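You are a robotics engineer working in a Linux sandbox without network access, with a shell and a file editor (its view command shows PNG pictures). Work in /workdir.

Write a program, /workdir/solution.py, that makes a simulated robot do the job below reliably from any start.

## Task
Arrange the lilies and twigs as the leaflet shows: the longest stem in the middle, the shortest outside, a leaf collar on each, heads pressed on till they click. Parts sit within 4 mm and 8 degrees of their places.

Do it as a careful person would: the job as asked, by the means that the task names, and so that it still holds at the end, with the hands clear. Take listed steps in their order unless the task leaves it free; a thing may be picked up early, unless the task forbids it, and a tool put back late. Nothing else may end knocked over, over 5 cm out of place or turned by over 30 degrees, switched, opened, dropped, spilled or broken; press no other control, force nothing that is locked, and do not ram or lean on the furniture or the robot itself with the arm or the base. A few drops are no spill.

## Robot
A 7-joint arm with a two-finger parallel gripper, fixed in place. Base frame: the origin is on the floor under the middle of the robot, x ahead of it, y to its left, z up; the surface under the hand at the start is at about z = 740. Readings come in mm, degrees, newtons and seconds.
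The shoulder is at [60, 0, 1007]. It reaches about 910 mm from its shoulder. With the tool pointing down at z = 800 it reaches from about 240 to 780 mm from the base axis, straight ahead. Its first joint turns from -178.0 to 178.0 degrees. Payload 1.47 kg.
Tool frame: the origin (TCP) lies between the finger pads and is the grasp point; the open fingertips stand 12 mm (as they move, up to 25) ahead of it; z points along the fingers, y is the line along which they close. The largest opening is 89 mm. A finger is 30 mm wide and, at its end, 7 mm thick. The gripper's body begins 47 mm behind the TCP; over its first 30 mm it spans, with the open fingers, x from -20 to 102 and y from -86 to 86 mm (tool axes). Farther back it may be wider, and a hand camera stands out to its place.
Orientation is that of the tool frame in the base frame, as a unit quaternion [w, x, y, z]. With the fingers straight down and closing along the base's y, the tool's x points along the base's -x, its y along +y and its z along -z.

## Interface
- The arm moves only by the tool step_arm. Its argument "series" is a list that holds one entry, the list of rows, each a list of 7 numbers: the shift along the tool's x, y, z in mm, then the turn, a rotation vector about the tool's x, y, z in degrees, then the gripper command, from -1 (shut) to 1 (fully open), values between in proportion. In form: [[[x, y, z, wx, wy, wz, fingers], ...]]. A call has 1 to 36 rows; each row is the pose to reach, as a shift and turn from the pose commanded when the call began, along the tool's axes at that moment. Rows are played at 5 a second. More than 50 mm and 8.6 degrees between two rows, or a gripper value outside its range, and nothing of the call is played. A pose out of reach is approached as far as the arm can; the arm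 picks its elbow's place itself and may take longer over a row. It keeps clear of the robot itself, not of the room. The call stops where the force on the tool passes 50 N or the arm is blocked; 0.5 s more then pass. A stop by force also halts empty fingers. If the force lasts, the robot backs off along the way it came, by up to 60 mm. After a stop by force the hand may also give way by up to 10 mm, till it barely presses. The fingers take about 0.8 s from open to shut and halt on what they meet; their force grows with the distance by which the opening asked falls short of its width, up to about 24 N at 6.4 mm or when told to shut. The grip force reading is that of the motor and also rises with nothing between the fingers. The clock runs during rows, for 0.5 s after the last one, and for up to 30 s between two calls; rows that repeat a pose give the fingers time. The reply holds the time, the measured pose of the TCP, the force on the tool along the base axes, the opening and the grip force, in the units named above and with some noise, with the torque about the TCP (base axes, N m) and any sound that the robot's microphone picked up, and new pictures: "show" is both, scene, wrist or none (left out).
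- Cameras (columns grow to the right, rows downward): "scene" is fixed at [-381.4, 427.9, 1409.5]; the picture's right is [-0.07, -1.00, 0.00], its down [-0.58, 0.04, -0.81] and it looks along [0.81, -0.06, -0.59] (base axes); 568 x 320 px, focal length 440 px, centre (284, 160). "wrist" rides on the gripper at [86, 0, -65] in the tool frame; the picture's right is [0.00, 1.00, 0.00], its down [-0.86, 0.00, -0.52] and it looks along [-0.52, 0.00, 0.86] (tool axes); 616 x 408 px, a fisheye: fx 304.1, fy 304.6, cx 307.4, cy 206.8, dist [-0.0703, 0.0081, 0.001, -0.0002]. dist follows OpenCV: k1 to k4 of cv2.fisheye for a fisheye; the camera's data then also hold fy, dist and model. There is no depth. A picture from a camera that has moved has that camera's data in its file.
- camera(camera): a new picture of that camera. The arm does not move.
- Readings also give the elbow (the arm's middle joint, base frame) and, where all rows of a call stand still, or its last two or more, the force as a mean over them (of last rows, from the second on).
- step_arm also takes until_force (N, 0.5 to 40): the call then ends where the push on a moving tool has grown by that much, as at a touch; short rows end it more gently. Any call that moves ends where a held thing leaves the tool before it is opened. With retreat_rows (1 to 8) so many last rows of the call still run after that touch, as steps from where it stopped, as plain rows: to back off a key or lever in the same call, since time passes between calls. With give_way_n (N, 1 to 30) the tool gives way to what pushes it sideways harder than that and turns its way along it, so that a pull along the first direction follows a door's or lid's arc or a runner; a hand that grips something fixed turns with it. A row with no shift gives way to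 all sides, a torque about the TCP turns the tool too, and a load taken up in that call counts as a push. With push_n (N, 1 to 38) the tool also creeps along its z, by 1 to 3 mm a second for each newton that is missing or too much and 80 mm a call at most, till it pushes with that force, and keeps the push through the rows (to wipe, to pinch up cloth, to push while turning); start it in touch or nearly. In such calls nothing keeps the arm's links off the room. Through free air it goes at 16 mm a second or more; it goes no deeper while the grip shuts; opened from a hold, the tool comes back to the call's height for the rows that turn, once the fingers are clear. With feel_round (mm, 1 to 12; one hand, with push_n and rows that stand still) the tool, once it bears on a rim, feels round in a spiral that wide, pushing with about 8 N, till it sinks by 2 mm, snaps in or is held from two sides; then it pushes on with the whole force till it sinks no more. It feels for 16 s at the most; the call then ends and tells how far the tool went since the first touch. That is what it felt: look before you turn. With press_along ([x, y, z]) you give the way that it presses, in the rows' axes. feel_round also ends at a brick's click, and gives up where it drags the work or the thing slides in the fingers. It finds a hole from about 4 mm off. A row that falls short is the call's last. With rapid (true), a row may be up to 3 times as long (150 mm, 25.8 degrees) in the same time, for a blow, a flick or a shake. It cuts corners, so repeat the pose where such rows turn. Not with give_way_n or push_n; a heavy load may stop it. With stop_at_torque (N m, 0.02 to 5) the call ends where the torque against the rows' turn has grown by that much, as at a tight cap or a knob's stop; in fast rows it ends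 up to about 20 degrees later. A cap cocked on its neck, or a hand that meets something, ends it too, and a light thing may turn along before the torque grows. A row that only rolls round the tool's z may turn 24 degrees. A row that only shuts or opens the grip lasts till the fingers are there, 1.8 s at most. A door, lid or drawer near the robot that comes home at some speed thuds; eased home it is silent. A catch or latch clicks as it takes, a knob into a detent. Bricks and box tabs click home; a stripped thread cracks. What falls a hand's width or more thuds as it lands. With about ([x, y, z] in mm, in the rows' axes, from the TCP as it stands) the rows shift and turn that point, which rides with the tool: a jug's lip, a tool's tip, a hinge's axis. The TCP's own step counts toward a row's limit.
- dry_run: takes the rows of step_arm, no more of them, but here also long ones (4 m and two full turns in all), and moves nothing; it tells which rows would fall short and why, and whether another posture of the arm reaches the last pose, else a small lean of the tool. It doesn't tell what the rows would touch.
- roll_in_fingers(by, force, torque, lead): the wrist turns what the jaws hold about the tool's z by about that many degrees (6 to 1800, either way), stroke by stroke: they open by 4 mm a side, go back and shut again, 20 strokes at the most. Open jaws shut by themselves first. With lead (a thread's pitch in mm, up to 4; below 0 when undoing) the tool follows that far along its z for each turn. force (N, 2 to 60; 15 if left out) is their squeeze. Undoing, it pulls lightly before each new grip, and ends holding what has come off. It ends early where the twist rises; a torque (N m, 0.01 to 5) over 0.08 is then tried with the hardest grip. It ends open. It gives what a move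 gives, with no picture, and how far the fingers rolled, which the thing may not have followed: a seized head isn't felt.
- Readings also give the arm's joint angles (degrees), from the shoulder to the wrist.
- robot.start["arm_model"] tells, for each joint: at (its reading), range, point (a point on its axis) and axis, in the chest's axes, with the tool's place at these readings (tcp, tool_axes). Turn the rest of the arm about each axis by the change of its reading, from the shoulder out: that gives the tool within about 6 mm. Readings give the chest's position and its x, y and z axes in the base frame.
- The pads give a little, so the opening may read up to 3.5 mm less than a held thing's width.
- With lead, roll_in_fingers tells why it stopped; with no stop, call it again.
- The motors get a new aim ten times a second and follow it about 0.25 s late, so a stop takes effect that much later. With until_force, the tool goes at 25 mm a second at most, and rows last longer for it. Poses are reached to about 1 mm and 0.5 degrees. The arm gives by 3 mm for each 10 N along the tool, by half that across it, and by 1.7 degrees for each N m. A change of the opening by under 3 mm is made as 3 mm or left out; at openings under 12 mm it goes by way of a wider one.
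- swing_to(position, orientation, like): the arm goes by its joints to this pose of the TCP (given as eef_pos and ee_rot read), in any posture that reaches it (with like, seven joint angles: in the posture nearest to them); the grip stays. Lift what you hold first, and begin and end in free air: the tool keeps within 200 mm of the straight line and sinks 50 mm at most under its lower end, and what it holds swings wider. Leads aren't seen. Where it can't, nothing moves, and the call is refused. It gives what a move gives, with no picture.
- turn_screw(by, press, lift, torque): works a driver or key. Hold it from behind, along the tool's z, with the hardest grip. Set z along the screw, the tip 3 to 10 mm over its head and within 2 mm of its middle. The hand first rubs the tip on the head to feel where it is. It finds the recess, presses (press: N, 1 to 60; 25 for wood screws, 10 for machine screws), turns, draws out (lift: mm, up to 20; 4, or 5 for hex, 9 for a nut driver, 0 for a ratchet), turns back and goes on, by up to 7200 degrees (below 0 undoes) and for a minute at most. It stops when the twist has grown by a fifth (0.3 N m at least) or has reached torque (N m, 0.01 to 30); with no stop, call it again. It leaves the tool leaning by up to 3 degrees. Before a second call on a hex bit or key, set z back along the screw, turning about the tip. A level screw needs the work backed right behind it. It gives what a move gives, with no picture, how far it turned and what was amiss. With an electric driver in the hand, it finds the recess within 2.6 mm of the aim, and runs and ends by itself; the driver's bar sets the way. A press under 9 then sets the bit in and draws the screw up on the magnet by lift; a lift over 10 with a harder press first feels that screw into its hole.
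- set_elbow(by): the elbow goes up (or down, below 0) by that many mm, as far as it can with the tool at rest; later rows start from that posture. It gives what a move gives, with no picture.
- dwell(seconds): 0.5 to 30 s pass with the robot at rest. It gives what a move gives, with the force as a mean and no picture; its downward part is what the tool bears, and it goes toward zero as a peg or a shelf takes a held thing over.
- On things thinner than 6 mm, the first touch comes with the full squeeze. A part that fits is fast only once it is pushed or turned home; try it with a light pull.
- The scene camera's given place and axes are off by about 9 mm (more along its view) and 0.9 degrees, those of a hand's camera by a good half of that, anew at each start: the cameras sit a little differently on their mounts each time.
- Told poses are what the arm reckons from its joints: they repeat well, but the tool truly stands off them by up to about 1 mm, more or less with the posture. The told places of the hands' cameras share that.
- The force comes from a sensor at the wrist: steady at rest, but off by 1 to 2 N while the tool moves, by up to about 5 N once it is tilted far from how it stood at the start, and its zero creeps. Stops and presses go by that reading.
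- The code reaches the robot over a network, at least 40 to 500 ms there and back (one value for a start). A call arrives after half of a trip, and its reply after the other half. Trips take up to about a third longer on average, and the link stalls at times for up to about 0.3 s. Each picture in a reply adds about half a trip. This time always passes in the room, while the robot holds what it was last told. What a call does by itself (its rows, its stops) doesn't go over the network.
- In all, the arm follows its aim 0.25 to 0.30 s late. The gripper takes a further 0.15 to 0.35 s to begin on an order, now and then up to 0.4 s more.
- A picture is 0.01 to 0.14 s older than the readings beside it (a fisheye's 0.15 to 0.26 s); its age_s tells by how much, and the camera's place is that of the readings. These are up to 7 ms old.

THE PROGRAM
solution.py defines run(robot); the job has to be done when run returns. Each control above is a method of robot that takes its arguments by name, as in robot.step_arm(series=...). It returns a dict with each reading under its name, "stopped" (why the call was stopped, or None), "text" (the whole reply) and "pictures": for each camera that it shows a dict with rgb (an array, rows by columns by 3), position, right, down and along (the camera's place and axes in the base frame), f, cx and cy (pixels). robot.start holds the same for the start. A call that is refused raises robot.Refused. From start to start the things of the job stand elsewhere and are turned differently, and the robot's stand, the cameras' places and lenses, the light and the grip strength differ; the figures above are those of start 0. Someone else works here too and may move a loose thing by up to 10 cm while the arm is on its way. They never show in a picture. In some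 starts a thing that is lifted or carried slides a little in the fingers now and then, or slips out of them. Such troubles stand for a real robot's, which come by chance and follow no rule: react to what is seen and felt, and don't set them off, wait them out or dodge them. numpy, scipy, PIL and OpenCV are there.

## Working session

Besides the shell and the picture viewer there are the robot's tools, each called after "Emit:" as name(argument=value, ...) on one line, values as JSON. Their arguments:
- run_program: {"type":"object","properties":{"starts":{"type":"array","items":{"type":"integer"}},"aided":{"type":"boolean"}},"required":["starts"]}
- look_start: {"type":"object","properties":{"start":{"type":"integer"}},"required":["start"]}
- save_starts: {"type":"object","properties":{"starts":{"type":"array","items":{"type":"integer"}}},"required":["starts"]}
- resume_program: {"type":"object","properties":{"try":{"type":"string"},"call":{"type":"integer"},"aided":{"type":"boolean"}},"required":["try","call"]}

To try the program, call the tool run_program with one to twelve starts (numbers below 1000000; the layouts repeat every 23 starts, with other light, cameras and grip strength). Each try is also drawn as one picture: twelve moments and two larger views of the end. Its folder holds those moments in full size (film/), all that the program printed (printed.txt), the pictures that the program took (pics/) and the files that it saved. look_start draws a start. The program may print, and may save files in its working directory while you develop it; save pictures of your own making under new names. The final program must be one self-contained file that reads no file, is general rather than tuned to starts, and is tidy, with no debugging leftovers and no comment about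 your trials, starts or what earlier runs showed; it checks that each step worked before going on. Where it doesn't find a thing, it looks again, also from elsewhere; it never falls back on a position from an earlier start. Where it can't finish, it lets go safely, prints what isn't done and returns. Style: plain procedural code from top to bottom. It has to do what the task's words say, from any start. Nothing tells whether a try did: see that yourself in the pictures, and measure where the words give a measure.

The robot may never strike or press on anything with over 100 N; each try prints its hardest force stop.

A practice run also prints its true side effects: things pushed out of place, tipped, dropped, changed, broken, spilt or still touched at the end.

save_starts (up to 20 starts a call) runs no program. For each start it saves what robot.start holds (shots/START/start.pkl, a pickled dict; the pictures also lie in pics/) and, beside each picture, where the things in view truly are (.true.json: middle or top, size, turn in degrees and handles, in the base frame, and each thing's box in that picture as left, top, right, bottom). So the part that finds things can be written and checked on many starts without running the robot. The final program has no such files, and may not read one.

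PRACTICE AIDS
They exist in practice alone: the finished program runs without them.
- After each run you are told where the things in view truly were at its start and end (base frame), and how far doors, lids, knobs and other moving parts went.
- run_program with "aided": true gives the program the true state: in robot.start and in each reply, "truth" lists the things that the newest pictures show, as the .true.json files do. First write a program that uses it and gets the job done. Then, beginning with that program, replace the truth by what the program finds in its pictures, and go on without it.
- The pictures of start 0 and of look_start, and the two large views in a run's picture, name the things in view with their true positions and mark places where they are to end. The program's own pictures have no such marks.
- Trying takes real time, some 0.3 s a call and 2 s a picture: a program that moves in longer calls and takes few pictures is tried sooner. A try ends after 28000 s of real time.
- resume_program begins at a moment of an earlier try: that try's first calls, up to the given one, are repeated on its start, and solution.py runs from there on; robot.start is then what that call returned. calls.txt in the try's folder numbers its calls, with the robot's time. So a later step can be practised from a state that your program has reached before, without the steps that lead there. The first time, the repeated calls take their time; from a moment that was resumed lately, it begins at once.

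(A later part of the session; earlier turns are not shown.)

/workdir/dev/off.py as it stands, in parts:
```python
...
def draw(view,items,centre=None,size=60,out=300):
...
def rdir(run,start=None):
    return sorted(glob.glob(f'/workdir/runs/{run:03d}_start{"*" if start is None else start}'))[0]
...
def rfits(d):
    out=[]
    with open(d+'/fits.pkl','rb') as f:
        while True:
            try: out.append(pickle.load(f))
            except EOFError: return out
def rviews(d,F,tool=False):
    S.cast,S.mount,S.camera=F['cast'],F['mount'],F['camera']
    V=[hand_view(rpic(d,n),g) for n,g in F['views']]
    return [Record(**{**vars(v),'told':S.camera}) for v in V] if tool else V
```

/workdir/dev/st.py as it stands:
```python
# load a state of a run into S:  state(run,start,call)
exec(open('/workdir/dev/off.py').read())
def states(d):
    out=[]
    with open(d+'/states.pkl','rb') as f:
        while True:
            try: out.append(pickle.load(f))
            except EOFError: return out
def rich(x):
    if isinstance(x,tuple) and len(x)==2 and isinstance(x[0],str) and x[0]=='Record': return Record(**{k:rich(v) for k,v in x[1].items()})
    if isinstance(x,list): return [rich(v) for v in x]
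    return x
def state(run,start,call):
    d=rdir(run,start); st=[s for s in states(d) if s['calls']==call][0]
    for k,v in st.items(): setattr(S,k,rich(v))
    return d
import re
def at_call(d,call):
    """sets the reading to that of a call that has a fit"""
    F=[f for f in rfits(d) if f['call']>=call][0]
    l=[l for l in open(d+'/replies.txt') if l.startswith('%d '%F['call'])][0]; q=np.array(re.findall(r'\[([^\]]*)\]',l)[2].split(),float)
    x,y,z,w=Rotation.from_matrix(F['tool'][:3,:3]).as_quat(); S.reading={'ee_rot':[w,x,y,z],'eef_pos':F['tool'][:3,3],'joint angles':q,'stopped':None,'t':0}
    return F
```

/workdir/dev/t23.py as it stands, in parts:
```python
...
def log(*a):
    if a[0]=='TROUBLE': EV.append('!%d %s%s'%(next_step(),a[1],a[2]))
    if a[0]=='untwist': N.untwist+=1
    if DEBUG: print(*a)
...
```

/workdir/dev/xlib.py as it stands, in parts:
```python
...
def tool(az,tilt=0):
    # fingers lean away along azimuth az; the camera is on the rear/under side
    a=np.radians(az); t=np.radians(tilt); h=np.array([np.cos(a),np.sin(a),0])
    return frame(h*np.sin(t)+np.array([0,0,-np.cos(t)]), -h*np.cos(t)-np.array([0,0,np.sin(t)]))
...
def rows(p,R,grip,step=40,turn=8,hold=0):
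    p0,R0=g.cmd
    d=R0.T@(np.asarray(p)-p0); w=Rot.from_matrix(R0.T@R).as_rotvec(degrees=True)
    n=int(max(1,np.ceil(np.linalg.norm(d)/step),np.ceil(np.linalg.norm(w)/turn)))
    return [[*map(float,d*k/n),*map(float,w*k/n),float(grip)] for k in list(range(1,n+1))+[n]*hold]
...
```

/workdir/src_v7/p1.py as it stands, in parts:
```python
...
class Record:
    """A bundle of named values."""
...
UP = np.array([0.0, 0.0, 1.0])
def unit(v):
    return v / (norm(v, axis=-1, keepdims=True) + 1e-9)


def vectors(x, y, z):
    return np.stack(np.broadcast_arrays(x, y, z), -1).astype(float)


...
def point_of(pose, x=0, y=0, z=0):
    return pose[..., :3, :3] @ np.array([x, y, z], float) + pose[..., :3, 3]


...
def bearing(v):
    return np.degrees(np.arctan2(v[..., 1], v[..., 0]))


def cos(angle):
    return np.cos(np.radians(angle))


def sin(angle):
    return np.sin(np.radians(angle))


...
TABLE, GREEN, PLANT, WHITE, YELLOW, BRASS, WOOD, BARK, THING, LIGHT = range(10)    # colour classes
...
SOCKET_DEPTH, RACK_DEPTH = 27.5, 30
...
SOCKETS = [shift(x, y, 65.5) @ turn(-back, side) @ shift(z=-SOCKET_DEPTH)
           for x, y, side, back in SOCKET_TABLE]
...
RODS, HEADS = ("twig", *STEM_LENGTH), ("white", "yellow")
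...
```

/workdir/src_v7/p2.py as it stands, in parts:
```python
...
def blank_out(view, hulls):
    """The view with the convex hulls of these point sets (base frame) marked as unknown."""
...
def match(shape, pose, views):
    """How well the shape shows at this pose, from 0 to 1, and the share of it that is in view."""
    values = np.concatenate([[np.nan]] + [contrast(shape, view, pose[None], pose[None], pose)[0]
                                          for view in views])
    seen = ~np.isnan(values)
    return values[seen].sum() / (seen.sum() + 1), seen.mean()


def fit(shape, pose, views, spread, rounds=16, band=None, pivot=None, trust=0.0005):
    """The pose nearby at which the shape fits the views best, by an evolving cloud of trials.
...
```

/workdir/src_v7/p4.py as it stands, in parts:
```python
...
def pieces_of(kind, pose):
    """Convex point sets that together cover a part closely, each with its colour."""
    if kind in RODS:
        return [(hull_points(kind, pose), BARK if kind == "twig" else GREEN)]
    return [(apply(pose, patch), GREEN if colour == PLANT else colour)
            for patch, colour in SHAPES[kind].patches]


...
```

```bash
cd /workdir && cat > dev/t26.py <<'E'
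# true vs believed stand over a run
exec(open('/workdir/dev/st.py').read())
d=rdir(int(sys.argv[1]),int(sys.argv[2])); last=None
for F in rfits(d):
    t=[t for t in F['truth'] or [] if 'stand' in t['name']]
    if not t: continue
    t=t[0]; B=F['fixtures']['stand']; e=B[:2,3]-t['centre'][:2]
    key=(tuple(t['centre']),t['yaw'])
    if key!=last or norm(e)>2.0 and F['tag']=='stand': print(F['call'],F['tag'],t['centre'],t['yaw'],'bel err',e,'%.1f'%bearing(B[:3,0]),np.round(F['score'],2))
    last=key
E
python dev/t26.py 29 54; for s in 53 55 57 58 59; do echo $s; python dev/t26.py 29 $s; done
```

```text
32 part [439.0, 297.0, 773.0] -142.0 bel err [ 0.02 -0.18] -141.1 0.7
45 stand [439.0, 297.0, 773.0] -142.0 bel err [2.03 0.06] -141.7 [0.36 0.36 1.89]
73 stand [439.0, 297.0, 773.0] -142.0 bel err [ 2.05 -0.64] -141.7 [0.27 0.27 2.  ]
197 stand [439.0, 297.0, 773.0] -142.0 bel err [1.93 0.77] -141.4 [0.32 0.32 1.11]
200 stand [439.0, 297.0, 773.0] -142.0 bel err [2.18 0.76] -141.4 [0.33 0.33 2.04]
206 stand [439.0, 297.0, 773.0] -142.0 bel err [1.95 0.61] -141.4 [0.27 0.27 1.43]
682 part [446.0, 281.0, 773.0] -143.0 bel err [-8.14 17.19] -141.4 0.13
804 stand [446.0, 281.0, 773.0] -143.0 bel err [-8.14 17.19] -141.4 [0.04 0.05 1.71]
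811 stand [446.0, 281.0, 773.0] -143.0 bel err [-8.14 17.19] -141.4 [0.04 0.04 3.44]
53
35 part [484.0, -197.0, 773.0] -91.0 bel err [ 1.01 -1.75] -91.2 0.71
163 stand [484.0, -197.0, 773.0] -91.0 bel err [ 1.61 -1.98] -91.1 [0.25 0.25 1.84]
166 stand [484.0, -197.0, 773.0] -91.0 bel err [ 1.66 -2.01] -91.2 [0.25 0.25 3.73]
172 stand [484.0, -197.0, 773.0] -91.0 bel err [ 1.58 -2.03] -91.2 [0.24 0.24 2.  ]
187 stand [484.0, -197.0, 773.0] -91.0 bel err [ 1.57 -2.92] -91.1 [0.23 0.23 1.96]
190 stand [484.0, -197.0, 773.0] -91.0 bel err [ 1.59 -2.86] -91.1 [0.24 0.24 3.84]
196 stand [484.0, -197.0, 773.0] -91.0 bel err [ 1.84 -2.98] -91.2 [0.2 0.2 2. ]
210 stand [484.0, -197.0, 773.0] -91.0 bel err [ 1.07 -1.74] -91.0 [0.26 0.26 2.  ]
256 stand [484.0, -197.0, 773.0] -91.0 bel err [ 0.38 -2.99] -91.1 [0.21 0.21 1.82]
259 stand [484.0, -197.0, 773.0] -91.0 bel err [ 0.16 -3.37] -91.1 [0.22 0.22 3.54]
265 stand [484.0, -197.0, 773.0] -91.0 bel err [ 0.23 -3.71] -91.2 [0.18 0.18 2.  ]
357 stand [484.0, -197.0, 773.0] -91.0 bel err [-0.46 -2.67] -90.8 [0.18 0.18 3.82]
363 stand [484.0, -197.0, 773.0] -91.0 bel err [-0.69 -2.64] -90.9 [0.17 0.17 1.86]
411 stand [484.0, -197.0, 773.0] -91.0 bel err [ 0.77 -2.24] -91.1 [0.19 0.19 3.88]
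417 stand [484.0, -197.0, 773.0] -91.0 bel err [ 0.14 -2.78] -91.1 [0.2 0.2 2. ]
435 stand [484.0, -197.0, 773.0] -91.0 bel err [ 0.77 -2.19] -91.1 [0.17 0.16 1.95]
438 stand [484.0, -197.0, 773.0] -91.0 bel err [ 0.96 -2.02] -91.1 [0.19 0.18 3.92]
444 stand [484.0, -197.0, 773.0] -91.0 bel err [ 1.68 -1.73] -91.1 [0.2 0.2 2. ]
462 stand [484.0, -197.0, 773.0] -91.0 bel err [ 1.68 -1.73] -91.1 [0.13 0.13 1.55]
465 stand [484.0, -197.0, 773.0] -91.0 bel err [ 1.68 -1.73] -91.1 [0.14 0.14 3.46]
473 stand [485.0, -197.0, 773.0] -91.0 bel err [ 0.68 -1.73] -91.1 [0.14 0.14 2.  ]
55
40 part [388.0, -160.0, 773.0] -116.0 bel err [-0.9   0.66] -116.3 0.77
218 stand [388.0, -160.0, 773.0] -116.0 bel err [-1.55 -1.86] -116.1 [0.21 0.21 3.85]
224 stand [388.0, -160.0, 773.0] -116.0 bel err [-1.55 -1.86] -116.1 [0.16 0.16 1.91]
242 stand [388.0, -160.0, 773.0] -116.0 bel err [0.88 2.11] -115.9 [0.19 0.19 3.31]
251 stand [388.0, -160.0, 773.0] -116.0 bel err [1.06 2.25] -115.7 [0.18 0.18 1.84]
266 stand [388.0, -160.0, 773.0] -116.0 bel err [1.06 2.25] -115.7 [0.15 0.17 2.  ]
269 stand [388.0, -160.0, 773.0] -116.0 bel err [1.06 2.25] -115.7 [0.14 0.18 4.  ]
312 stand [388.0, -160.0, 773.0] -116.0 bel err [1.06 2.25] -115.7 [0.15 0.19 2.  ]
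315 stand [388.0, -160.0, 773.0] -116.0 bel err [1.06 2.25] -115.7 [0.15 0.19 3.93]
358 stand [388.0, -160.0, 773.0] -116.0 bel err [1.06 2.25] -115.7 [0.15 0.17 2.  ]
361 stand [388.0, -160.0, 773.0] -116.0 bel err [1.06 2.25] -115.7 [0.15 0.19 4.  ]
441 stand [388.0, -160.0, 773.0] -116.0 bel err [1.06 2.25] -115.7 [0.14 0.15 2.  ]
444 stand [388.0, -160.0, 773.0] -116.0 bel err [1.06 2.25] -115.7 [0.15 0.16 4.  ]
468 stand [388.0, -160.0, 773.0] -116.0 bel err [1.06 2.25] -115.7 [0.13 0.14 2.  ]
485 stand [388.0, -160.0, 773.0] -116.0 bel err [-0.75  2.59] -115.8 [0.21 0.21 1.85]
488 stand [388.0, -160.0, 773.0] -116.0 bel err [-0.59  2.57] -115.8 [0.21 0.21 3.62]
494 stand [388.0, -160.0, 773.0] -116.0 bel err [-0.96  2.92] -115.7 [0.2  0.2  1.84]
515 stand [388.0, -160.0, 773.0] -116.0 bel err [-2.26 -0.79] -115.8 [0.18 0.18 3.67]
521 stand [388.0, -160.0, 773.0] -116.0 bel err [-2.61 -1.14] -115.9 [0.18 0.18 1.75]
57
33 part [529.0, -153.0, 773.0] -101.0 bel err [-0.46  0.3 ] -101.8 0.75
231 stand [529.0, -153.0, 773.0] -101.0 bel err [-0.78 -2.31] -101.8 [0.2 0.2 4. ]
237 stand [529.0, -153.0, 773.0] -101.0 bel err [-0.42 -2.67] -101.8 [0.17 0.17 2.  ]
264 stand [529.0, -153.0, 773.0] -101.0 bel err [-0.8   2.01] -101.6 [0.2  0.2  1.88]
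58
32 part [500.0, 193.0, 773.0] -93.0 bel err [ 0.74 -0.75] -93.5 0.69
244 stand [500.0, 193.0, 773.0] -93.0 bel err [ 1.4  -2.31] -93.1 [0.17 0.17 1.02]
247 stand [500.0, 193.0, 773.0] -93.0 bel err [ 1.66 -2.84] -93.1 [0.18 0.18 2.24]
268 stand [500.0, 192.0, 773.0] -93.0 bel err [-0.1  -2.46] -93.2 [0.19 0.19 1.78]
414 stand [500.0, 192.0, 773.0] -93.0 bel err [-0.36  2.64] -93.6 [0.23 0.23 1.88]
417 stand [500.0, 192.0, 773.0] -93.0 bel err [-0.39  2.96] -93.5 [0.24 0.24 3.57]
423 stand [500.0, 192.0, 773.0] -93.0 bel err [-0.85  3.57] -93.3 [0.23 0.23 1.72]
564 stand [500.0, 192.0, 773.0] -93.0 bel err [-0.95  2.54] -93.6 [0.17 0.17 1.99]
581 stand [500.0, 192.0, 773.0] -93.0 bel err [-0.95  2.54] -93.6 [0.15 0.15 1.6 ]
584 stand [500.0, 192.0, 773.0] -93.0 bel err [-0.95  2.54] -93.6 [0.15 0.16 3.48]
59
33 part [452.0, -100.0, 773.0] -175.0 bel err [-0.34 -0.24] -175.1 0.75
303 stand [452.0, -100.0, 773.0] -175.0 bel err [-2.2   0.91] -174.9 [0.23 0.23 3.26]
309 stand [452.0, -100.0, 773.0] -175.0 bel err [-2.32  0.89] -174.9 [0.21 0.21 1.66]
```

```bash
cd /workdir && ./sm 29 55; W=170 ./lg 29 55 8 8 | grep -v "^engage" | head -70; ./lg 29 55 8 8 | grep engage | head -14
```

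```text
world call 35 t 96.5 mount [3.
s0 #35  g49.6
s7 #224  g6.1 e e
s8 #251  g6.1 e e e e e e e e e e e e e !the short stem does not go in 
s8 #308  e e e e e e e e e e e e e !the short stem does not go in 
s8 #354  e e e e e e e e e e e e e !the short stem does not go in 
s8 #400  e e e e e
s8 #426  g6.1 e e e e e e e
s11 #521  g14.4 [535 stopped in row 11: the held thing left the tool; the commanded pose is now the measure] !the leaf collar slipped out of the fingers 
s11 #535  f f f g14.4 U e
s12 #567  g14.1 U U !there is no free way to the next place 
s12 #587  U !there is no free way to the next place 
s12 #593  U !there is no free way to the next place 
s12 #599 
s12 #611  g14.4 U U !there is no free way to the next place 
s12 #628  U U e
s13 #649  f f f f f f f f f f f f f f !the leaf collar is not where it was 
s13 #657  U f f f f f f FIX g0.0 !the fingers did not close on the leaf collar as planned 
s13 #680  GONE-collar f f f f f f f f f !the leaf collar has been moved 
s13 #685  g84.0
s14 #734  g56.0 e e
s15 #764  U g56.0 e e
s17 #828  U g56.0 e e
s18 #861  g48.1
s19 #914 
=== step 8 [('short', 4, 0)] call 251 t 631 real 690
plan short [421.6 175.7 796. ] n 3 (([72., 6., -15., -0., 0.]), '23+7', ([26. , 6.5, -0. , 117.1, -0.1, 70.9, -4.1]))
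 fit part short #254 p93 d [-0.8 -2.4 0.1 -2. 1.9 -0. ] score 0.72 ERR [-0.5 0.1 0. ] tilt 2/0 yaw -0/-90.0
plan short [422.5 175.1 796. ] n 2 (([72., 6., -15., -0., 0.]), '28+7', ([26.4, 9.7, 0.1, 113.1, -0.9, 74.3, -3.1]))
 fit part short #257 p94 d [0.5 0.3 -0. 0.4 -0.7 -0. ] score 0.71 ERR [-0.7 0. 0. ] tilt 1/0 yaw -0/-90.0
plan short [422.3 175. 796. ] n 1 (([72., 6., -15., -0., 0.]), '25+7', ([26.4, 8.6, 0.1, 114.4, -0.9, 73.2, -3.2]))
gap 6.1 6 [0.3 0.5 0. -0.3 0.2 -0.3]
 fit load short #266 p96 d [-0.3 -0.2 0.9 -0.2 -0.8 0. ] score 0.75 0.77 ERR [-0.3 0.2 1.4] tilt 9/9 yaw -115/155.0
 fit stand stand #266 p96 d [0. 0. 0. 0. 0. -0.] score 0.15 0.17 2.00 
 fit load short #269 p98 d [-0.1 -0. 0.5 -0.1 -0.6 -0. ] score 0.76 0.77 ERR [-0.5 0.4 1.3] tilt 9/10 yaw -116/154.0
 fit stand stand #269 p98 d [0. 0. 0. 0. 0. -0.] score 0.14 0.18 4.00 
TROUBLE the short stem does not go in 
=== step 8 [('short', 4, 0)] call 308 t 721 real 755
 fit load short #312 p100 d [-0.1 0. 0.2 -0. -0. 0. ] score 0.77 0.76 ERR [-0.3 0.1 1.1] tilt 10/10 yaw -116/154.0
 fit stand stand #312 p100 d [0. 0. 0. 0. 0. -0.] score 0.15 0.19 2.00 
 fit load short #315 p102 d [-0. -0. -0. 0. 0. 0.] score 0.77 0.77 ERR [-0.8 0.2 1.6] tilt 10/11 yaw -116/154.0
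 fit stand stand #315 p102 d [0. 0. 0. 0. 0. -0.] score 0.15 0.19 3.93 
TROUBLE the short stem does not go in 
=== step 8 [('short', 4, 0)] call 354 t 784 real 796
 fit load short #358 p104 d [-0. -0. 0.1 -0. -0. -0. ] score 0.77 0.76 ERR [-1.1 0.3 1.2] tilt 10/11 yaw -116/154.0
 fit stand stand #358 p104 d [0. 0. 0. 0. 0. -0.] score 0.15 0.17 2.00 
 fit load short #361 p106 d [0. 0. -0. 0. 0. 0.] score 0.77 0.77 ERR [-1. -0.2 1.5] tilt 10/11 yaw -115/154.0
 fit stand stand #361 p106 d [0. 0. 0. 0. 0. -0.] score 0.15 0.19 4.00 
TROUBLE the short stem does not go in 
=== step 8 [('short', 4, 0)] call 400 t 845 real 837
 fit load short #406 p108 d [-0.3 0.1 -0.3 0. 0.6 -0. ] score 0.73 0.72 ERR [-0.6 -0.4 0.9] tilt 1/2 yaw -31/-122.0
 fit load short #409 p110 d [-0.1 0. -0.2 0.1 0. 0. ] score 0.72 0.71 ERR [-0.6 -0.7 0.6] tilt 1/1 yaw -0/-91.0
=== step 8 [('short', 4, 0)] call 426 t 896 real 874
plan short [556.4 69.3 796.9] n 1 (([72., 6., 0., 0., 0.]), '10+14', ([7.1, 9.2, -0.1, 114.8, 1.7, 56.1, 7.1]))
 fit part short #429 p112 d [-0.1 0.3 -0.9 -1.5 0.3 -0. ] score 0.75 ERR [-0.7 -0.4 -0. ] tilt 1/0 yaw -31/-122.0
plan short [557.3 70.6 796. ] n 1 (([72., 6., 0., 0., 0.]), '15+14', ([7.8, 10.7, -0. , 112.8, 0.6, 57.8, 8.5]))
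 fit part short #432 p113 d [-0.2 0.1 -0. -0.1 0.1 -0. ] score 0.74 ERR [-0.7 -0.2 0. ] tilt 1/0 yaw -31/-122.0
plan short [557.3 70.8 796. ] n 1 (([72., 6., 0., 0., 0.]), '11+14', ([7.8, 10.8, -0. , 112.6, 0.5, 58. , 8.6]))
gap 6.1 6 [-0.2 -0.2 -0.7 0.1 -0. -0.2]
 fit load short #441 p115 d [-0.9 -0.3 0.8 -0.1 -0.6 0. ] score 0.75 0.76 ERR [-0.8 0.3 1.2] tilt 10/10 yaw -70/-163.0
 fit stand stand #441 p115 d [0. 0. 0. 0. 0. -0.] score 0.14 0.15 2.00 
 fit load short #444 p117 d [-0.1 -0. 0.1 -0. -0.3 0. ] score 0.76 0.76 ERR [-0.4 0.2 0.9] tilt 10/10 yaw -70/-163.0
 fit stand stand #444 p117 d [0. 0. 0. 0. 0. -0.] score 0.15 0.16 4.00 
 fit stand stand #468 p119 d [0. 0. 0. 0. 0. -0.] score 0.13 0.14 2.00 
 fit placed4 short #468 p119 d [0. -3. 0. 1.7 2.8 -0. ] score 0.72 0.99 ERR [-0.4 0.8 -0.2] tilt 13/12 yaw -70/-164.0
engage [-1.2 0. ] False height 29.4 of 27.5 [-0.4, -0.4, 0.9]
engage [-2.8 0. ] False height 29.6 of 27.5 [-0.4, -0.1, 0.8]
engage [0.4 0. ] False height 29.6 of 27.5 [-0.3, -0.3, 0.8]
engage [-2. 1.4] False height 29.5 of 27.5 [-0.2, -0.1, 1.1]
engage [-2. -1.4] False height 29.6 of 27.5 [-0.6, -0.1, 1.0]
engage [-0.4 1.4] False height 29.5 of 27.5 [-0.4, -0.1, 0.7]
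engage [-0.4 -1.4] False height 29.8 of 27.5 [-0.7, -0.2, 0.8]
engage [-3.6 1.4] False height 29.6 of 27.5 [-0.7, -0.1, 0.8]
engage [-3.6 -1.4] False height 29.5 of 27.5 [-0.5, -0.3, 1.0]
engage [1.2 1.4] False height 29.4 of 27.5 [-0.5, -0.1, 0.9]
engage [1.2 -1.4] False height 29.5 of 27.5 [-0.3, 0.1, 0.8]
engage [-4.4 0. ] False height 29.3 of 27.5 [-0.3, -0.3, 0.7]
engage [2. 0.] False height 29.5 of 27.5 [-0.6, -0.2, 1.0]
engage [-1.2 0. ] False height 29.7 of 27.5 [-0.7, -0.2, 1.0]
```

```bash
cd /workdir && cat > dev/t27.py <<'E'
# draw stand fits: RUN START call:socket ...
exec(open('/workdir/dev/st.py').read())
d=rdir(int(sys.argv[1]),int(sys.argv[2])); FF=rfits(d); rows=[]
for a in sys.argv[3:]:
    c,k=map(int,a.split(':')); F=[f for f in FF if f['call']==c and f['tag']=='stand'][0]; V=rviews(d,F)
    t=[t for t in F['truth'] if 'stand' in t['name']][0]
    row=[draw(v,[('sockets',F['after'])],point_of(F['after']@SOCKETS[k],z=22),size=28,out=400) for v in V]
    rows.append(np.hstack(row+[row[0]*0]*(4-len(row))))
cv2.imwrite('/workdir/v/sf.png',np.vstack(rows))
E
python dev/t27.py 29 55 269:4 218:0 85:7 2>&1 | tail -3; grep "fit stand" runs/029_start55/log.txt | head -30 | cut -c1-130
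```

```text
    c,k=map(int,a.split(':')); F=[f for f in FF if f['call']==c and f['tag']=='stand'][0]; V=rviews(d,F)
                                 ~~~~~~~~~~~~~~~~~~~~~~~~~~~~~~~~~~~~~~~~~~~~~~~~~~~~~^^^
IndexError: list index out of range
  fit stand stand #75 p24 d [-0.4  0.6  0.   0.   0.   0.1] score 0.23 0.23 1.97 
  fit stand stand #78 p26 d [-0.2  0.3  0.   0.   0.   0.1] score 0.24 0.24 3.86 
  fit stand stand #84 p28 d [0.  0.1 0.  0.  0.  0.1] score 0.21 0.21 2.00 
  fit stand stand #98 p33 d [ 0.5 -0.1  0.   0.   0.  -0.2] score 0.24 0.24 1.81 
  fit stand stand #101 p35 d [-0.  0.  0.  0.  0. -0.] score 0.25 0.25 3.65 
  fit stand stand #107 p37 d [-0.   0.4  0.   0.   0.  -0. ] score 0.22 0.22 2.00 
  fit stand stand #121 p42 d [ 0.8  0.2  0.   0.   0.  -0. ] score 0.25 0.25 1.78 
  fit stand stand #124 p44 d [0.1 0.  0.  0.  0.  0. ] score 0.26 0.26 3.62 
  fit stand stand #130 p46 d [-0.1 -0.1  0.   0.   0.   0. ] score 0.21 0.21 2.00 
  fit stand stand #145 p51 d [ 0.5 -0.   0.   0.   0.  -0.1] score 0.21 0.21 1.87 
  fit stand stand #148 p53 d [ 0.2  0.   0.   0.   0.  -0. ] score 0.21 0.21 3.74 
  fit stand stand #154 p55 d [ 0.3  0.   0.   0.   0.  -0. ] score 0.19 0.19 2.00 
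  fit stand stand #169 p60 d [-0.9 -0.8  0.   0.   0.   0.2] score 0.22 0.22 2.00 
  fit stand stand #172 p62 d [-0.2 -0.1  0.   0.   0.   0.1] score 0.23 0.23 4.00 
  fit stand stand #178 p64 d [-0.  -0.3  0.   0.   0.   0. ] score 0.22 0.22 2.00 
  fit stand stand #191 p69 d [-0.5  0.3  0.   0.   0.  -0.1] score 0.21 0.21 2.00 
  fit stand stand #194 p71 d [-0.   0.1  0.   0.   0.  -0. ] score 0.22 0.22 4.00 
  fit stand stand #200 p73 d [-0.1 -0.1  0.   0.   0.   0. ] score 0.19 0.19 2.00 
  fit stand stand #215 p78 d [ 2.  -0.2  0.   0.   0.   0. ] score 0.21 0.21 1.89 
  fit stand stand #218 p80 d [ 0.6  0.1  0.   0.   0.  -0. ] score 0.21 0.21 3.85 
  fit stand stand #224 p82 d [-0.  0.  0.  0.  0. -0.] score 0.16 0.16 1.91 
  fit stand stand #239 p87 d [-3.4  0.6  0.   0.   0.   0.3] score 0.16 0.18 1.67 
  fit stand stand #242 p89 d [-1.3 -0.2  0.   0.   0.   0. ] score 0.19 0.19 3.31 
  fit stand stand #251 p91 d [-0.2  0.1  0.   0.   0.   0.1] score 0.18 0.18 1.84 
  fit stand stand #266 p96 d [ 0.  0.  0.  0.  0. -0.] score 0.15 0.17 2.00 
  fit stand stand #269 p98 d [ 0.  0.  0.  0.  0. -0.] score 0.14 0.18 4.00 
  fit stand stand #312 p100 d [ 0.  0.  0.  0.  0. -0.] score 0.15 0.19 2.00 
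  fit stand stand #315 p102 d [ 0.  0.  0.  0.  0. -0.] score 0.15 0.19 3.93 
  fit stand stand #358 p104 d [ 0.  0.  0.  0.  0. -0.] score 0.15 0.17 2.00 
  fit stand stand #361 p106 d [ 0.  0.  0.  0.  0. -0.] score 0.15 0.19 4.00 
```

```bash
cd /workdir && python dev/t27.py 29 55 269:4 242:0 218:0 2>&1 | tail -3
```

```text
(no output)
```

View /workdir/v/sf.png

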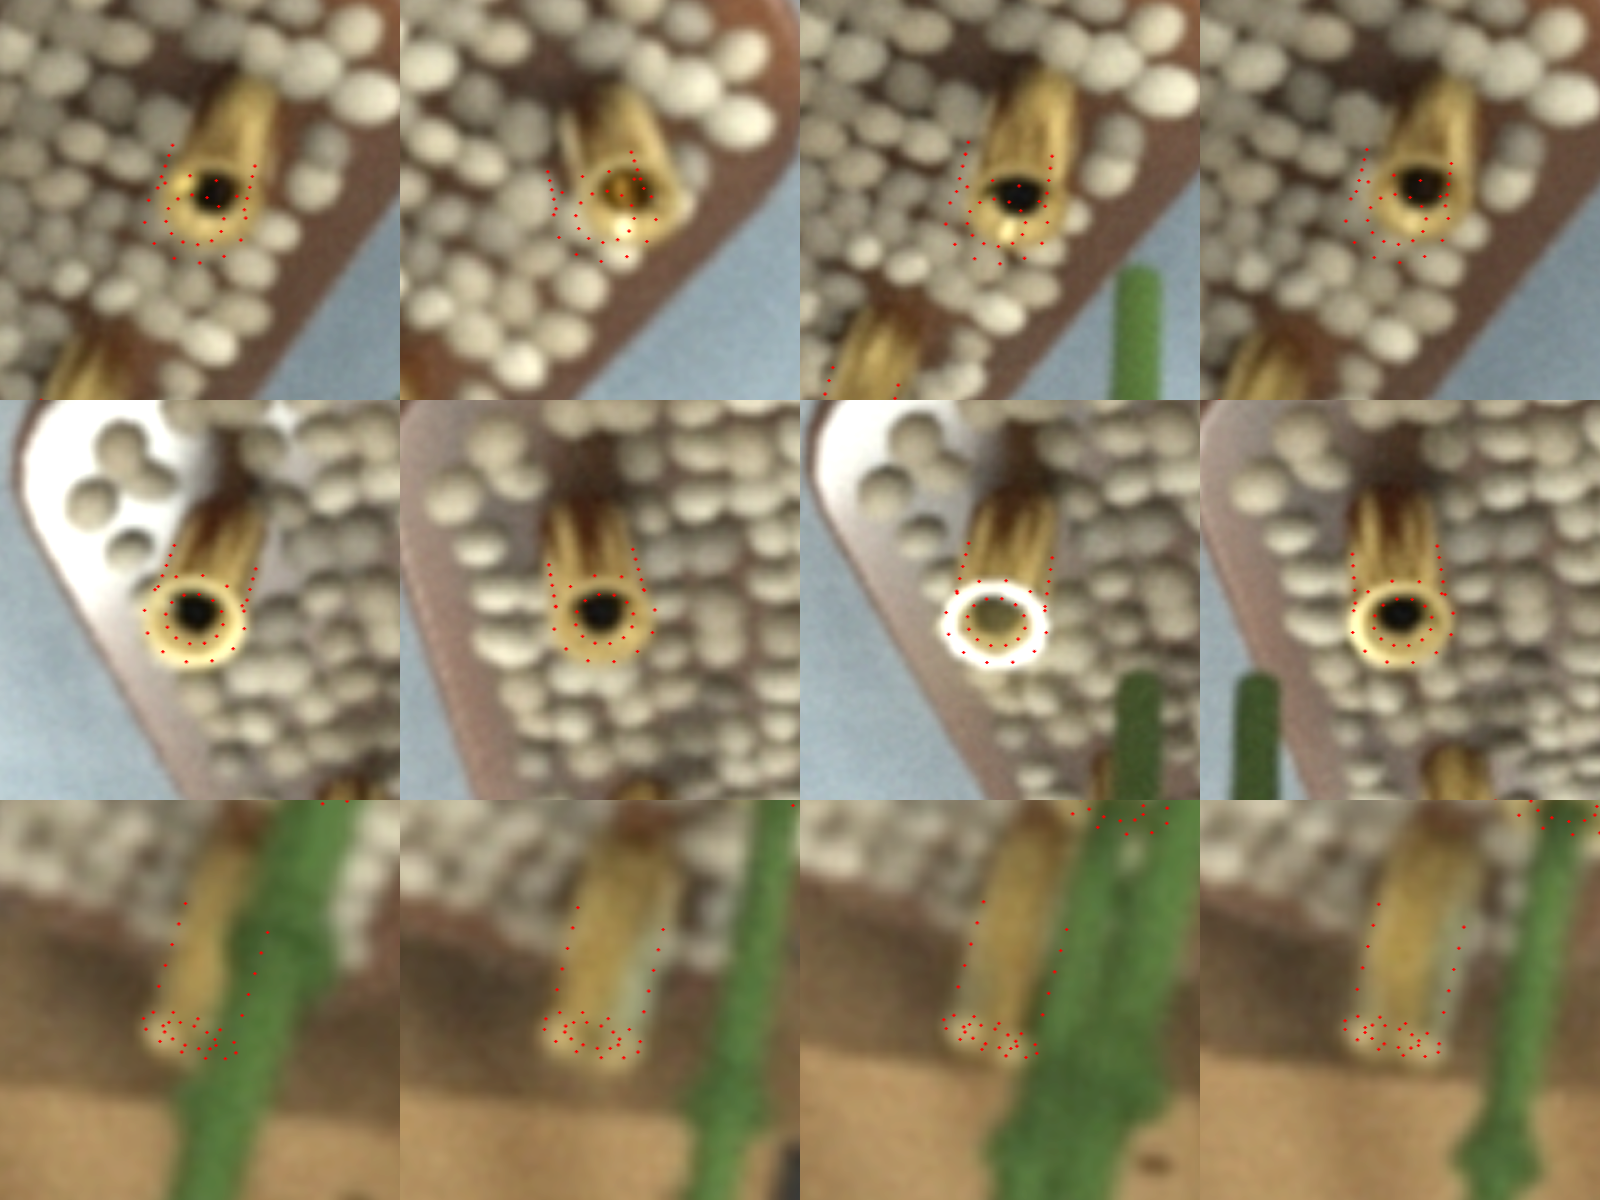

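```bash
cd /workdir && pkill -f t23.py; tail -3 fz/a.txt; cat > dev/t28.py <<'E'
# single socket fit vs engage outcome
exec(open('/workdir/dev/st.py').read())
angle=np.arange(0,360,20); ring=vectors(cos(angle),sin(angle),0)
ONE=Record(tubes=[(np.eye(4),8,6.3,23,6.3,BRASS,())],rims=[(np.vstack([7*ring,4*ring])+SOCKET_DEPTH*UP,np.vstack([ring,-ring]),LIGHT)],middle=0,band=1.4)
out=[]
for d in sum([sorted(glob.glob(f'/workdir/runs/{int(r):03d}_start*')) for r in sys.argv[1:]],[]):
    L=open(d+'/log.txt').read().split('\n')
    for F in rfits(d):
        if F['tag']!='stand' or len(F['views'])!=4 or F['in_hand'] is None: continue
        i=[k for k,l in enumerate(L) if 'fit stand stand #%d '%F['call'] in l][0]
        kind=L[i-1].split()[2]
        if kind not in RODS: continue
        E=[]
        for l in L[i+1:]:
            if l.startswith('engage'): E.append(l)
            else: break
        if not E: continue
        V=rviews(d,F); V=[blank_out(v,[p for p,_ in pieces_of(kind,v.tool@F['in_hand'])]) for v in V]
        foot=(F['tool']@F['in_hand'])[:3,3]; k=np.argmin([norm((point_of(F['after']@s,z=42)-foot)[:2]) for s in SOCKETS])
        P=F['after']@SOCKETS[k]
        Q=fit(ONE,P,V,(2.5,2.5,0,0,0,0),6,band=2.2); Q=fit(ONE,Q,V,(0.8,0.8,0,0,0,0),8)
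        R=fit(ONE,Q,V,(0.8,0.8,1,0,0,0),8)
        way=P[:3,2]; across=unit(np.cross(way,F['tool'][:3,1])); B=np.array([across,np.cross(way,across),way])
        offs=[np.array(re.findall(r'\[([^\]]*)\]',e)[0].split(),float) for e in E]; h=[float(re.findall(r'height (\S+) of (\S+)',e)[0][0])-float(re.findall(r'height (\S+) of (\S+)',e)[0][1]) for e in E]
        ok=h[-1]<-5
        out.append((d,F['call'],kind,B@(Q-P)[:3,3],B@(R-P)[:3,3],offs,ok,match(ONE,Q,V)))
        if len(E)>1 or norm(out[-1][3])>1.2: print(d[-11:],F['call'],kind,k,'one',B@(Q-P)[:3,3],'z',B@(R-P)[:3,3],np.round(match(ONE,Q,V),2),'n',len(E),'first',offs[0],'last',offs[-1],ok,flush=True)
pickle.dump(out,open('/tmp/t28.pkl','wb'))
print(len(out),np.percentile([o[7][0] for o in out],[0,5,50]),np.percentile([o[7][1] for o in out],[0,5,50]))
E
OMP_NUM_THREADS=1 python dev/t28.py 29 28 27
```

```text
6:1 OK [0 aside white] {0 drop collar r734 u1.0} [3 aside twig] [3 aside collar] {3 drop twig r607 u0.0} [3 aside twig] {14 drop white r668 u0.3} calls 675 U 4 arm 2 t218
7:1 OK [0 aside collar] {0 drop collar r676 u0.0} [0 aside collar] {6 drop medium r450 u0.3} {8 drop short r407 u-0.1} [13 aside white] [13 aside collar] [13 aside collar] {16 drop yellow r743 u0.3} [16 aside yellow] [17 aside yellow] calls 745 U 2 arm 9 t227
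8:1 OK {1 drop twig r451 u-0.0} [13 aside collar] [13 aside collar] calls 576 U 3 arm 12 t208
029_start53 306 short 4 one [ 1.58 -2.64  0.  ] z [ 1.35 -2.66 -0.52] [0.34 1.  ] n 1 first [-0.6  0. ] last [-0.6  0. ] True
029_start55 242 short 0 one [ 0.3   0.24 -0.  ] z [-0.41  0.25 -1.38] [0.37 1.  ] n 2 first [-0.6  0. ] last [-2.2  0. ] True
029_start55 269 short 4 one [ 4.35 -3.8  -0.  ] z [ 4.38 -3.82  0.01] [0.3 1. ] n 13 first [-1.2  0. ] last [2. 0.] False
029_start55 315 short 4 one [ 4.24 -4.04 -0.  ] z [ 3.57 -3.94 -1.15] [0.31 1.  ] n 13 first [-1.2  0. ] last [2. 0.] False
029_start55 361 short 4 one [ 4.23 -4.05  0.  ] z [ 4.23 -4.06 -0.  ] [0.31 1.  ] n 13 first [-1.2  0. ] last [2. 0.] False
029_start55 444 short 4 one [ 0.71 -3.98 -0.  ] z [ 0.6  -4.01 -0.26] [0.31 1.  ] n 7 first [-1.6 -0.6] last [-0.8 -1.9] True
029_start58 118 twig 8 one [0.63 0.21 0.  ] z [ 0.59  0.22 -0.71] [0.25 1.  ] n 5 first [-0.4  0. ] last [-1.2 -1.4] True
029_start58 247 twig 8 one [ 0.07 -0.01 -0.  ] z [ 0.07 -0.02 -0.  ] [0. 0.] n 6 first [-0.7 -0.6] last [0.1 0.8] True
029_start58 355 short 0 one [ 0.43 -0.01 -0.  ] z [-0.43  0.01 -2.38] [0.34 1.  ] n 5 first [-0.6  0. ] last [-1.4 -1.4] True
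028_start46 260 short 0 one [ 0.37  0.1  -0.  ] z [-0.53  0.12 -1.95] [0.41 1.  ] n 2 first [-0.6  0. ] last [-2.2  0. ] True
028_start50 331 short 4 one [ 0.47 -0.23  0.  ] z [ 0.17 -0.16 -0.53] [0.36 1.  ] n 2 first [-0.6  0. ] last [-2.2  0. ] True
028_start51 47 twig 5 one [ 1.09 -0.78 -0.  ] z [ 1.44 -0.96  1.17] [0.21 1.  ] n 1 first [-0.4  0. ] last [-0.4  0. ] True
028_start51 213 short 0 one [-0.31  0.08  0.  ] z [-0.35  0.08 -0.07] [0.52 1.  ] n 2 first [-0.6  0. ] last [-2.2  0. ] True
028_start62 141 twig 8 one [ 0.43 -0.4  -0.  ] z [-0.23 -0.45 -1.71] [0.33 1.  ] n 2 first [-0.4  0. ] last [-2.  0.] True
027_start38 113 twig 8 one [0.11 0.44 0.  ] z [-0.3   0.51 -1.64] [0.24 1.  ] n 2 first [-0.4  0. ] last [-2.  0.] True
027_start38 228 short 4 one [ 1.06 -0.64 -0.  ] z [-1.3  -0.45 -4.09] [0.3 1. ] n 1 first [-0.6  0. ] last [-0.6  0. ] True
027_start42 138 twig 8 one [ 0.69 -0.    0.  ] z [-0.03  0.04 -2.5 ] [0.26 1.  ] n 2 first [-0.4  0. ] last [-2.  0.] True
027_start42 256 short 4 one [ 1.07 -3.01 -0.  ] z [ 0.34 -3.09 -1.58] [0.35 1.  ] n 5 first [-0.6  0. ] last [-1.4 -1.4] True
164 [0.   0.23 0.32] [0. 1. 1.]
```

```bash
cd /workdir && python dev/t27.py 29 53 306:4 && cp v/sf.png v/a.png && python dev/t27.py 29 58 118:8 355:0 && cp v/sf.png v/b.png && python dev/t27.py 27 42 256:4 && python -c "
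import cv2,numpy as np
cv2.imwrite('v/sf.png',np.vstack([cv2.imread('v/'+f) for f in ('a.png','b.png','sf.png')]))"; ./lg 29 53 8 8 | tail -9; ./lg 29 58 3 3 | sed -n 7,22p; ./lg 29 58 7 7 | tail -12
```

```text
plan short [420.3 159.6 796. ] n 1 (([72., 6., 0., 0., 0.]), '20+5', ([23.9, -9.3, -0. , 136.2, 0.1, 54.2, -6.2]))
gap 5.9 6 [0.2 -0. 0.5 0.2 0.4 -0. ]
 fit load short #303 p107 d [-0.4 -0.1 0.4 -0.1 -0.6 0. ] score 0.72 0.74 ERR [-0.5 -0.3 0.6] tilt 10/10 yaw -46/-158.0
 fit stand stand #303 p107 d [-0. 0. 0. 0. 0. -0.] score 0.15 0.15 2.00 
 fit load short #306 p109 d [-0.3 -0. 0.2 0.1 -0.3 0. ] score 0.72 0.72 ERR [-0.5 -0.3 0.7] tilt 10/10 yaw -46/-158.0
 fit stand stand #306 p109 d [-0. 0. 0. 0. 0. -0.] score 0.15 0.16 4.00 
engage [-0.6 0. ] False height 0.6 of 27.5 [0.0, -1.0, 0.5]
 fit stand stand #312 p111 d [-0. 0. 0. 0. 0. -0.] score 0.14 0.14 2.00 
 fit placed4 short #312 p111 d [-0.3 -1.9 0. 1.3 3.2 0. ] score 0.73 0.90 ERR [-0.9 -1.6 -0.1] tilt 13/12 yaw -45/-158.0
gap 6.8 6.7 [0.4 1.3 0.1 -0.4 0. -0.1]
 fit load twig #115 p47 d [1.9 -0.5 -0.2 1. 1.1 -5.2] score 0.56 0.58 ERR [0.9 -0.6 -0.3] tilt 11/11 yaw -99/-94.0
 fit stand stand #115 p47 d [0.7 -0.1 0. 0. 0. -0. ] score 0.24 0.24 1.78 
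 fit load twig #118 p49 d [0.1 -0.4 0.1 1.1 -0.7 -5.2] score 0.52 0.50 ERR [2.6 0.2 -0.6] tilt 10/10 yaw -99/-89.0
 fit stand stand #118 p49 d [0.2 0.1 0. 0. 0. -0. ] score 0.24 0.24 3.49 
engage [-0.4 0. ] False height 27.2 of 27.5 [0.3, 0.0, 0.7]
engage [-2. 0.] False height 27.4 of 27.5 [0.2, 0.3, 0.5]
engage [1.2 0. ] False height 27.6 of 27.5 [0.0, 0.3, 0.7]
engage [-1.2 1.4] False height 27.1 of 27.5 [0.2, 0.1, 0.2]
engage [-1.2 -1.4] True height -1.7 of 27.5 [-0.3, 0.1, 0.0]
 fit stand stand #136 p51 d [-0.4 -0.1 0. 0. 0. 0.1] score 0.24 0.24 1.98 
 fit placed8 twig #136 p51 d [0.1 0.4 0. -0.2 2.5 -0. ] score 0.19 1.00 ERR [-7.1 -76.6 -0.4] tilt 12/10 yaw -94/-74.0
 fit placed8 twig #144 p55 d [-0. 0.3 0. -0.4 -0.5 -0. ] score 0.11 0.97 ERR [-6.5 -71.1 0.3] tilt 10/10 yaw -93/-74.0
TROUBLE a twig is not in its place 
=== step 3 [('twig', 8, 0)] call 144 t 367 real 409
 found twig False [488.2 -97.7 757. ] 0.39 [-0.1 -1. -0.2]
gap 6.1 6 [-0.2 -0.1 -0. 0.2 -0.1 0.1]
 fit load short #352 p122 d [-0.6 -0.4 0.4 -0.3 -0.2 -0. ] score 0.70 0.71 ERR [-0.6 -0.3 0.7] tilt 10/9 yaw -48/-119.0
 fit stand stand #352 p122 d [-1.6 -0.5 0. 0. 0. -0.1] score 0.21 0.21 2.00 
 fit load short #355 p124 d [-0.5 -0.2 0.6 -0.1 -0.6 -0. ] score 0.70 0.71 ERR [-0.6 -0.3 1.5] tilt 10/10 yaw -48/-120.0
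 fit stand stand #355 p124 d [-0. -0. 0. 0. 0. -0.1] score 0.22 0.22 4.00 
engage [-0.6 0. ] False height 27.3 of 27.5 [-0.2, -0.1, 0.0]
engage [-2.2 0. ] False height 25.8 of 27.5 [-0.2, -0.3, 1.1]
engage [1. 0.] False height 27.6 of 27.5 [0.0, -0.2, -0.3]
engage [-1.4 1.4] False height 25.8 of 27.5 [0.0, -0.7, 0.3]
engage [-1.4 -1.4] True height 0.5 of 27.5 [-0.2, 1.0, 3.7]
 fit stand stand #373 p126 d [0.1 0.1 0. 0. 0. 0. ] score 0.19 0.19 2.00 
 fit placed0 short #373 p126 d [-0.4 -1.6 0. -1.9 -1. -0. ] score 0.72 0.99 ERR [-0.4 -0.1 0.5] tilt 12/12 yaw -48/-118.0
```

View /workdir/v/sf.png

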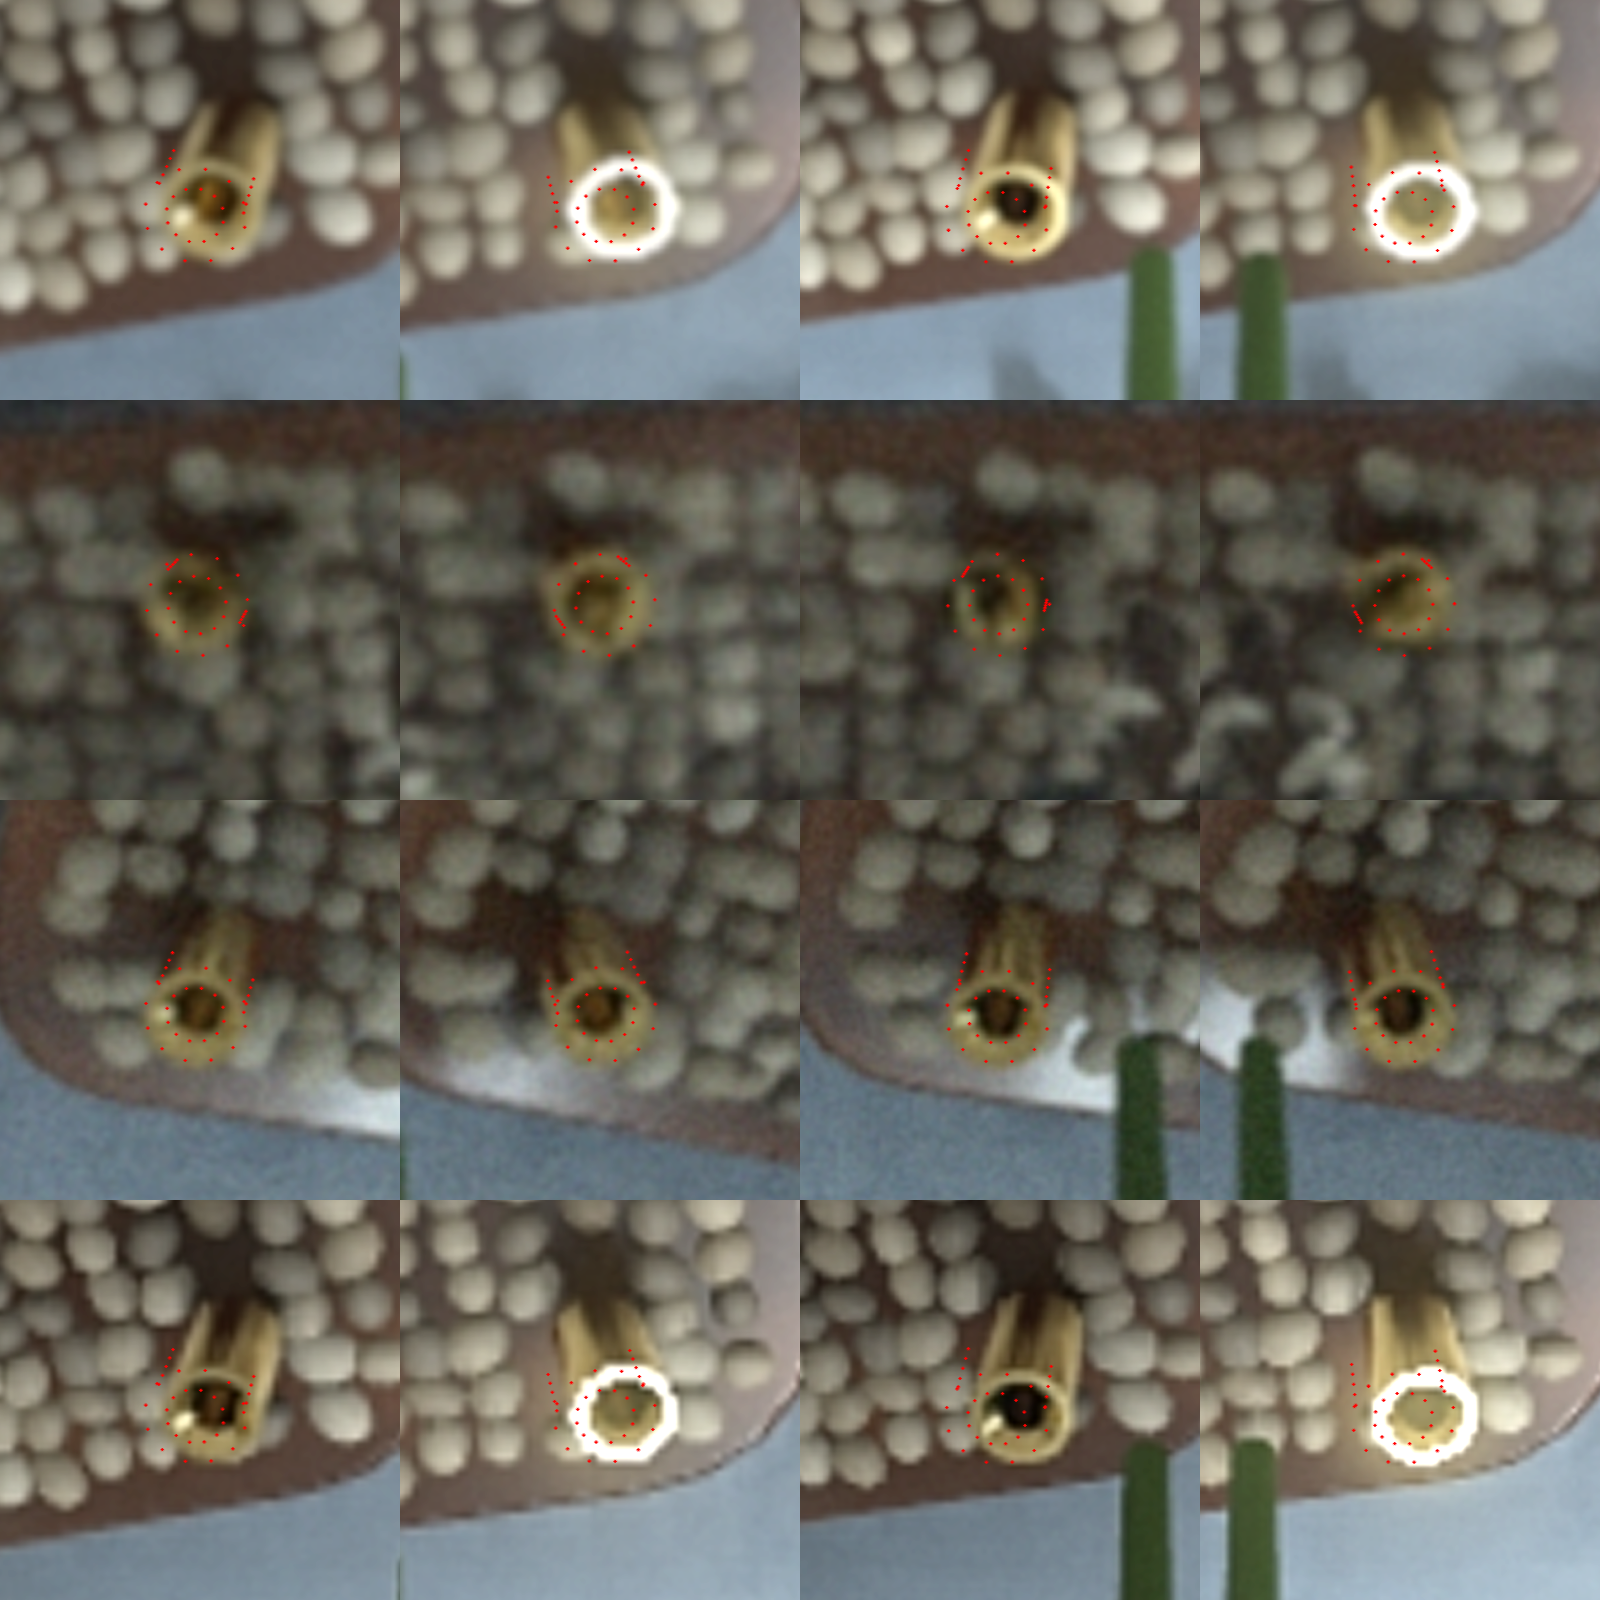

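```bash
cd /workdir && cat dev/sf.py; python dev/sf.py 29 58 115:load:110 118:load:110 247:load:110
```

```text
# sf.py run start call:tag ... -> v/sf.png
exec(open('/workdir/dev/off.py').read())
d=rdir(int(sys.argv[1]),sys.argv[2]); FS=rfits(d); ims=[]
for a in sys.argv[3:]:
    c,tag,*rest=a.split(':'); F=[f for f in FS if f['call']==int(c) and f['tag'].startswith(tag)][0]
    V=rviews(d,F,tag=='load'); size=float(rest[0]) if rest else 60
    kind=F['kind']
    for v in V[-int(rest[1]) if len(rest)>1 else -3:]:
        if kind=='socket': ims.append(draw(v,[('stand',F['fixtures']['stand'])],point_of(F['after'],z=27),size,400))
        else: ims.append(draw(v,[(kind,F['after'])],None,size,400))
while len(ims)%3 and len(ims)>3: ims.append(ims[0]*0)
cv2.imwrite('/workdir/v/sf.png',np.vstack([np.hstack(ims[i:i+3]) for i in range(0,len(ims),3)]))
```

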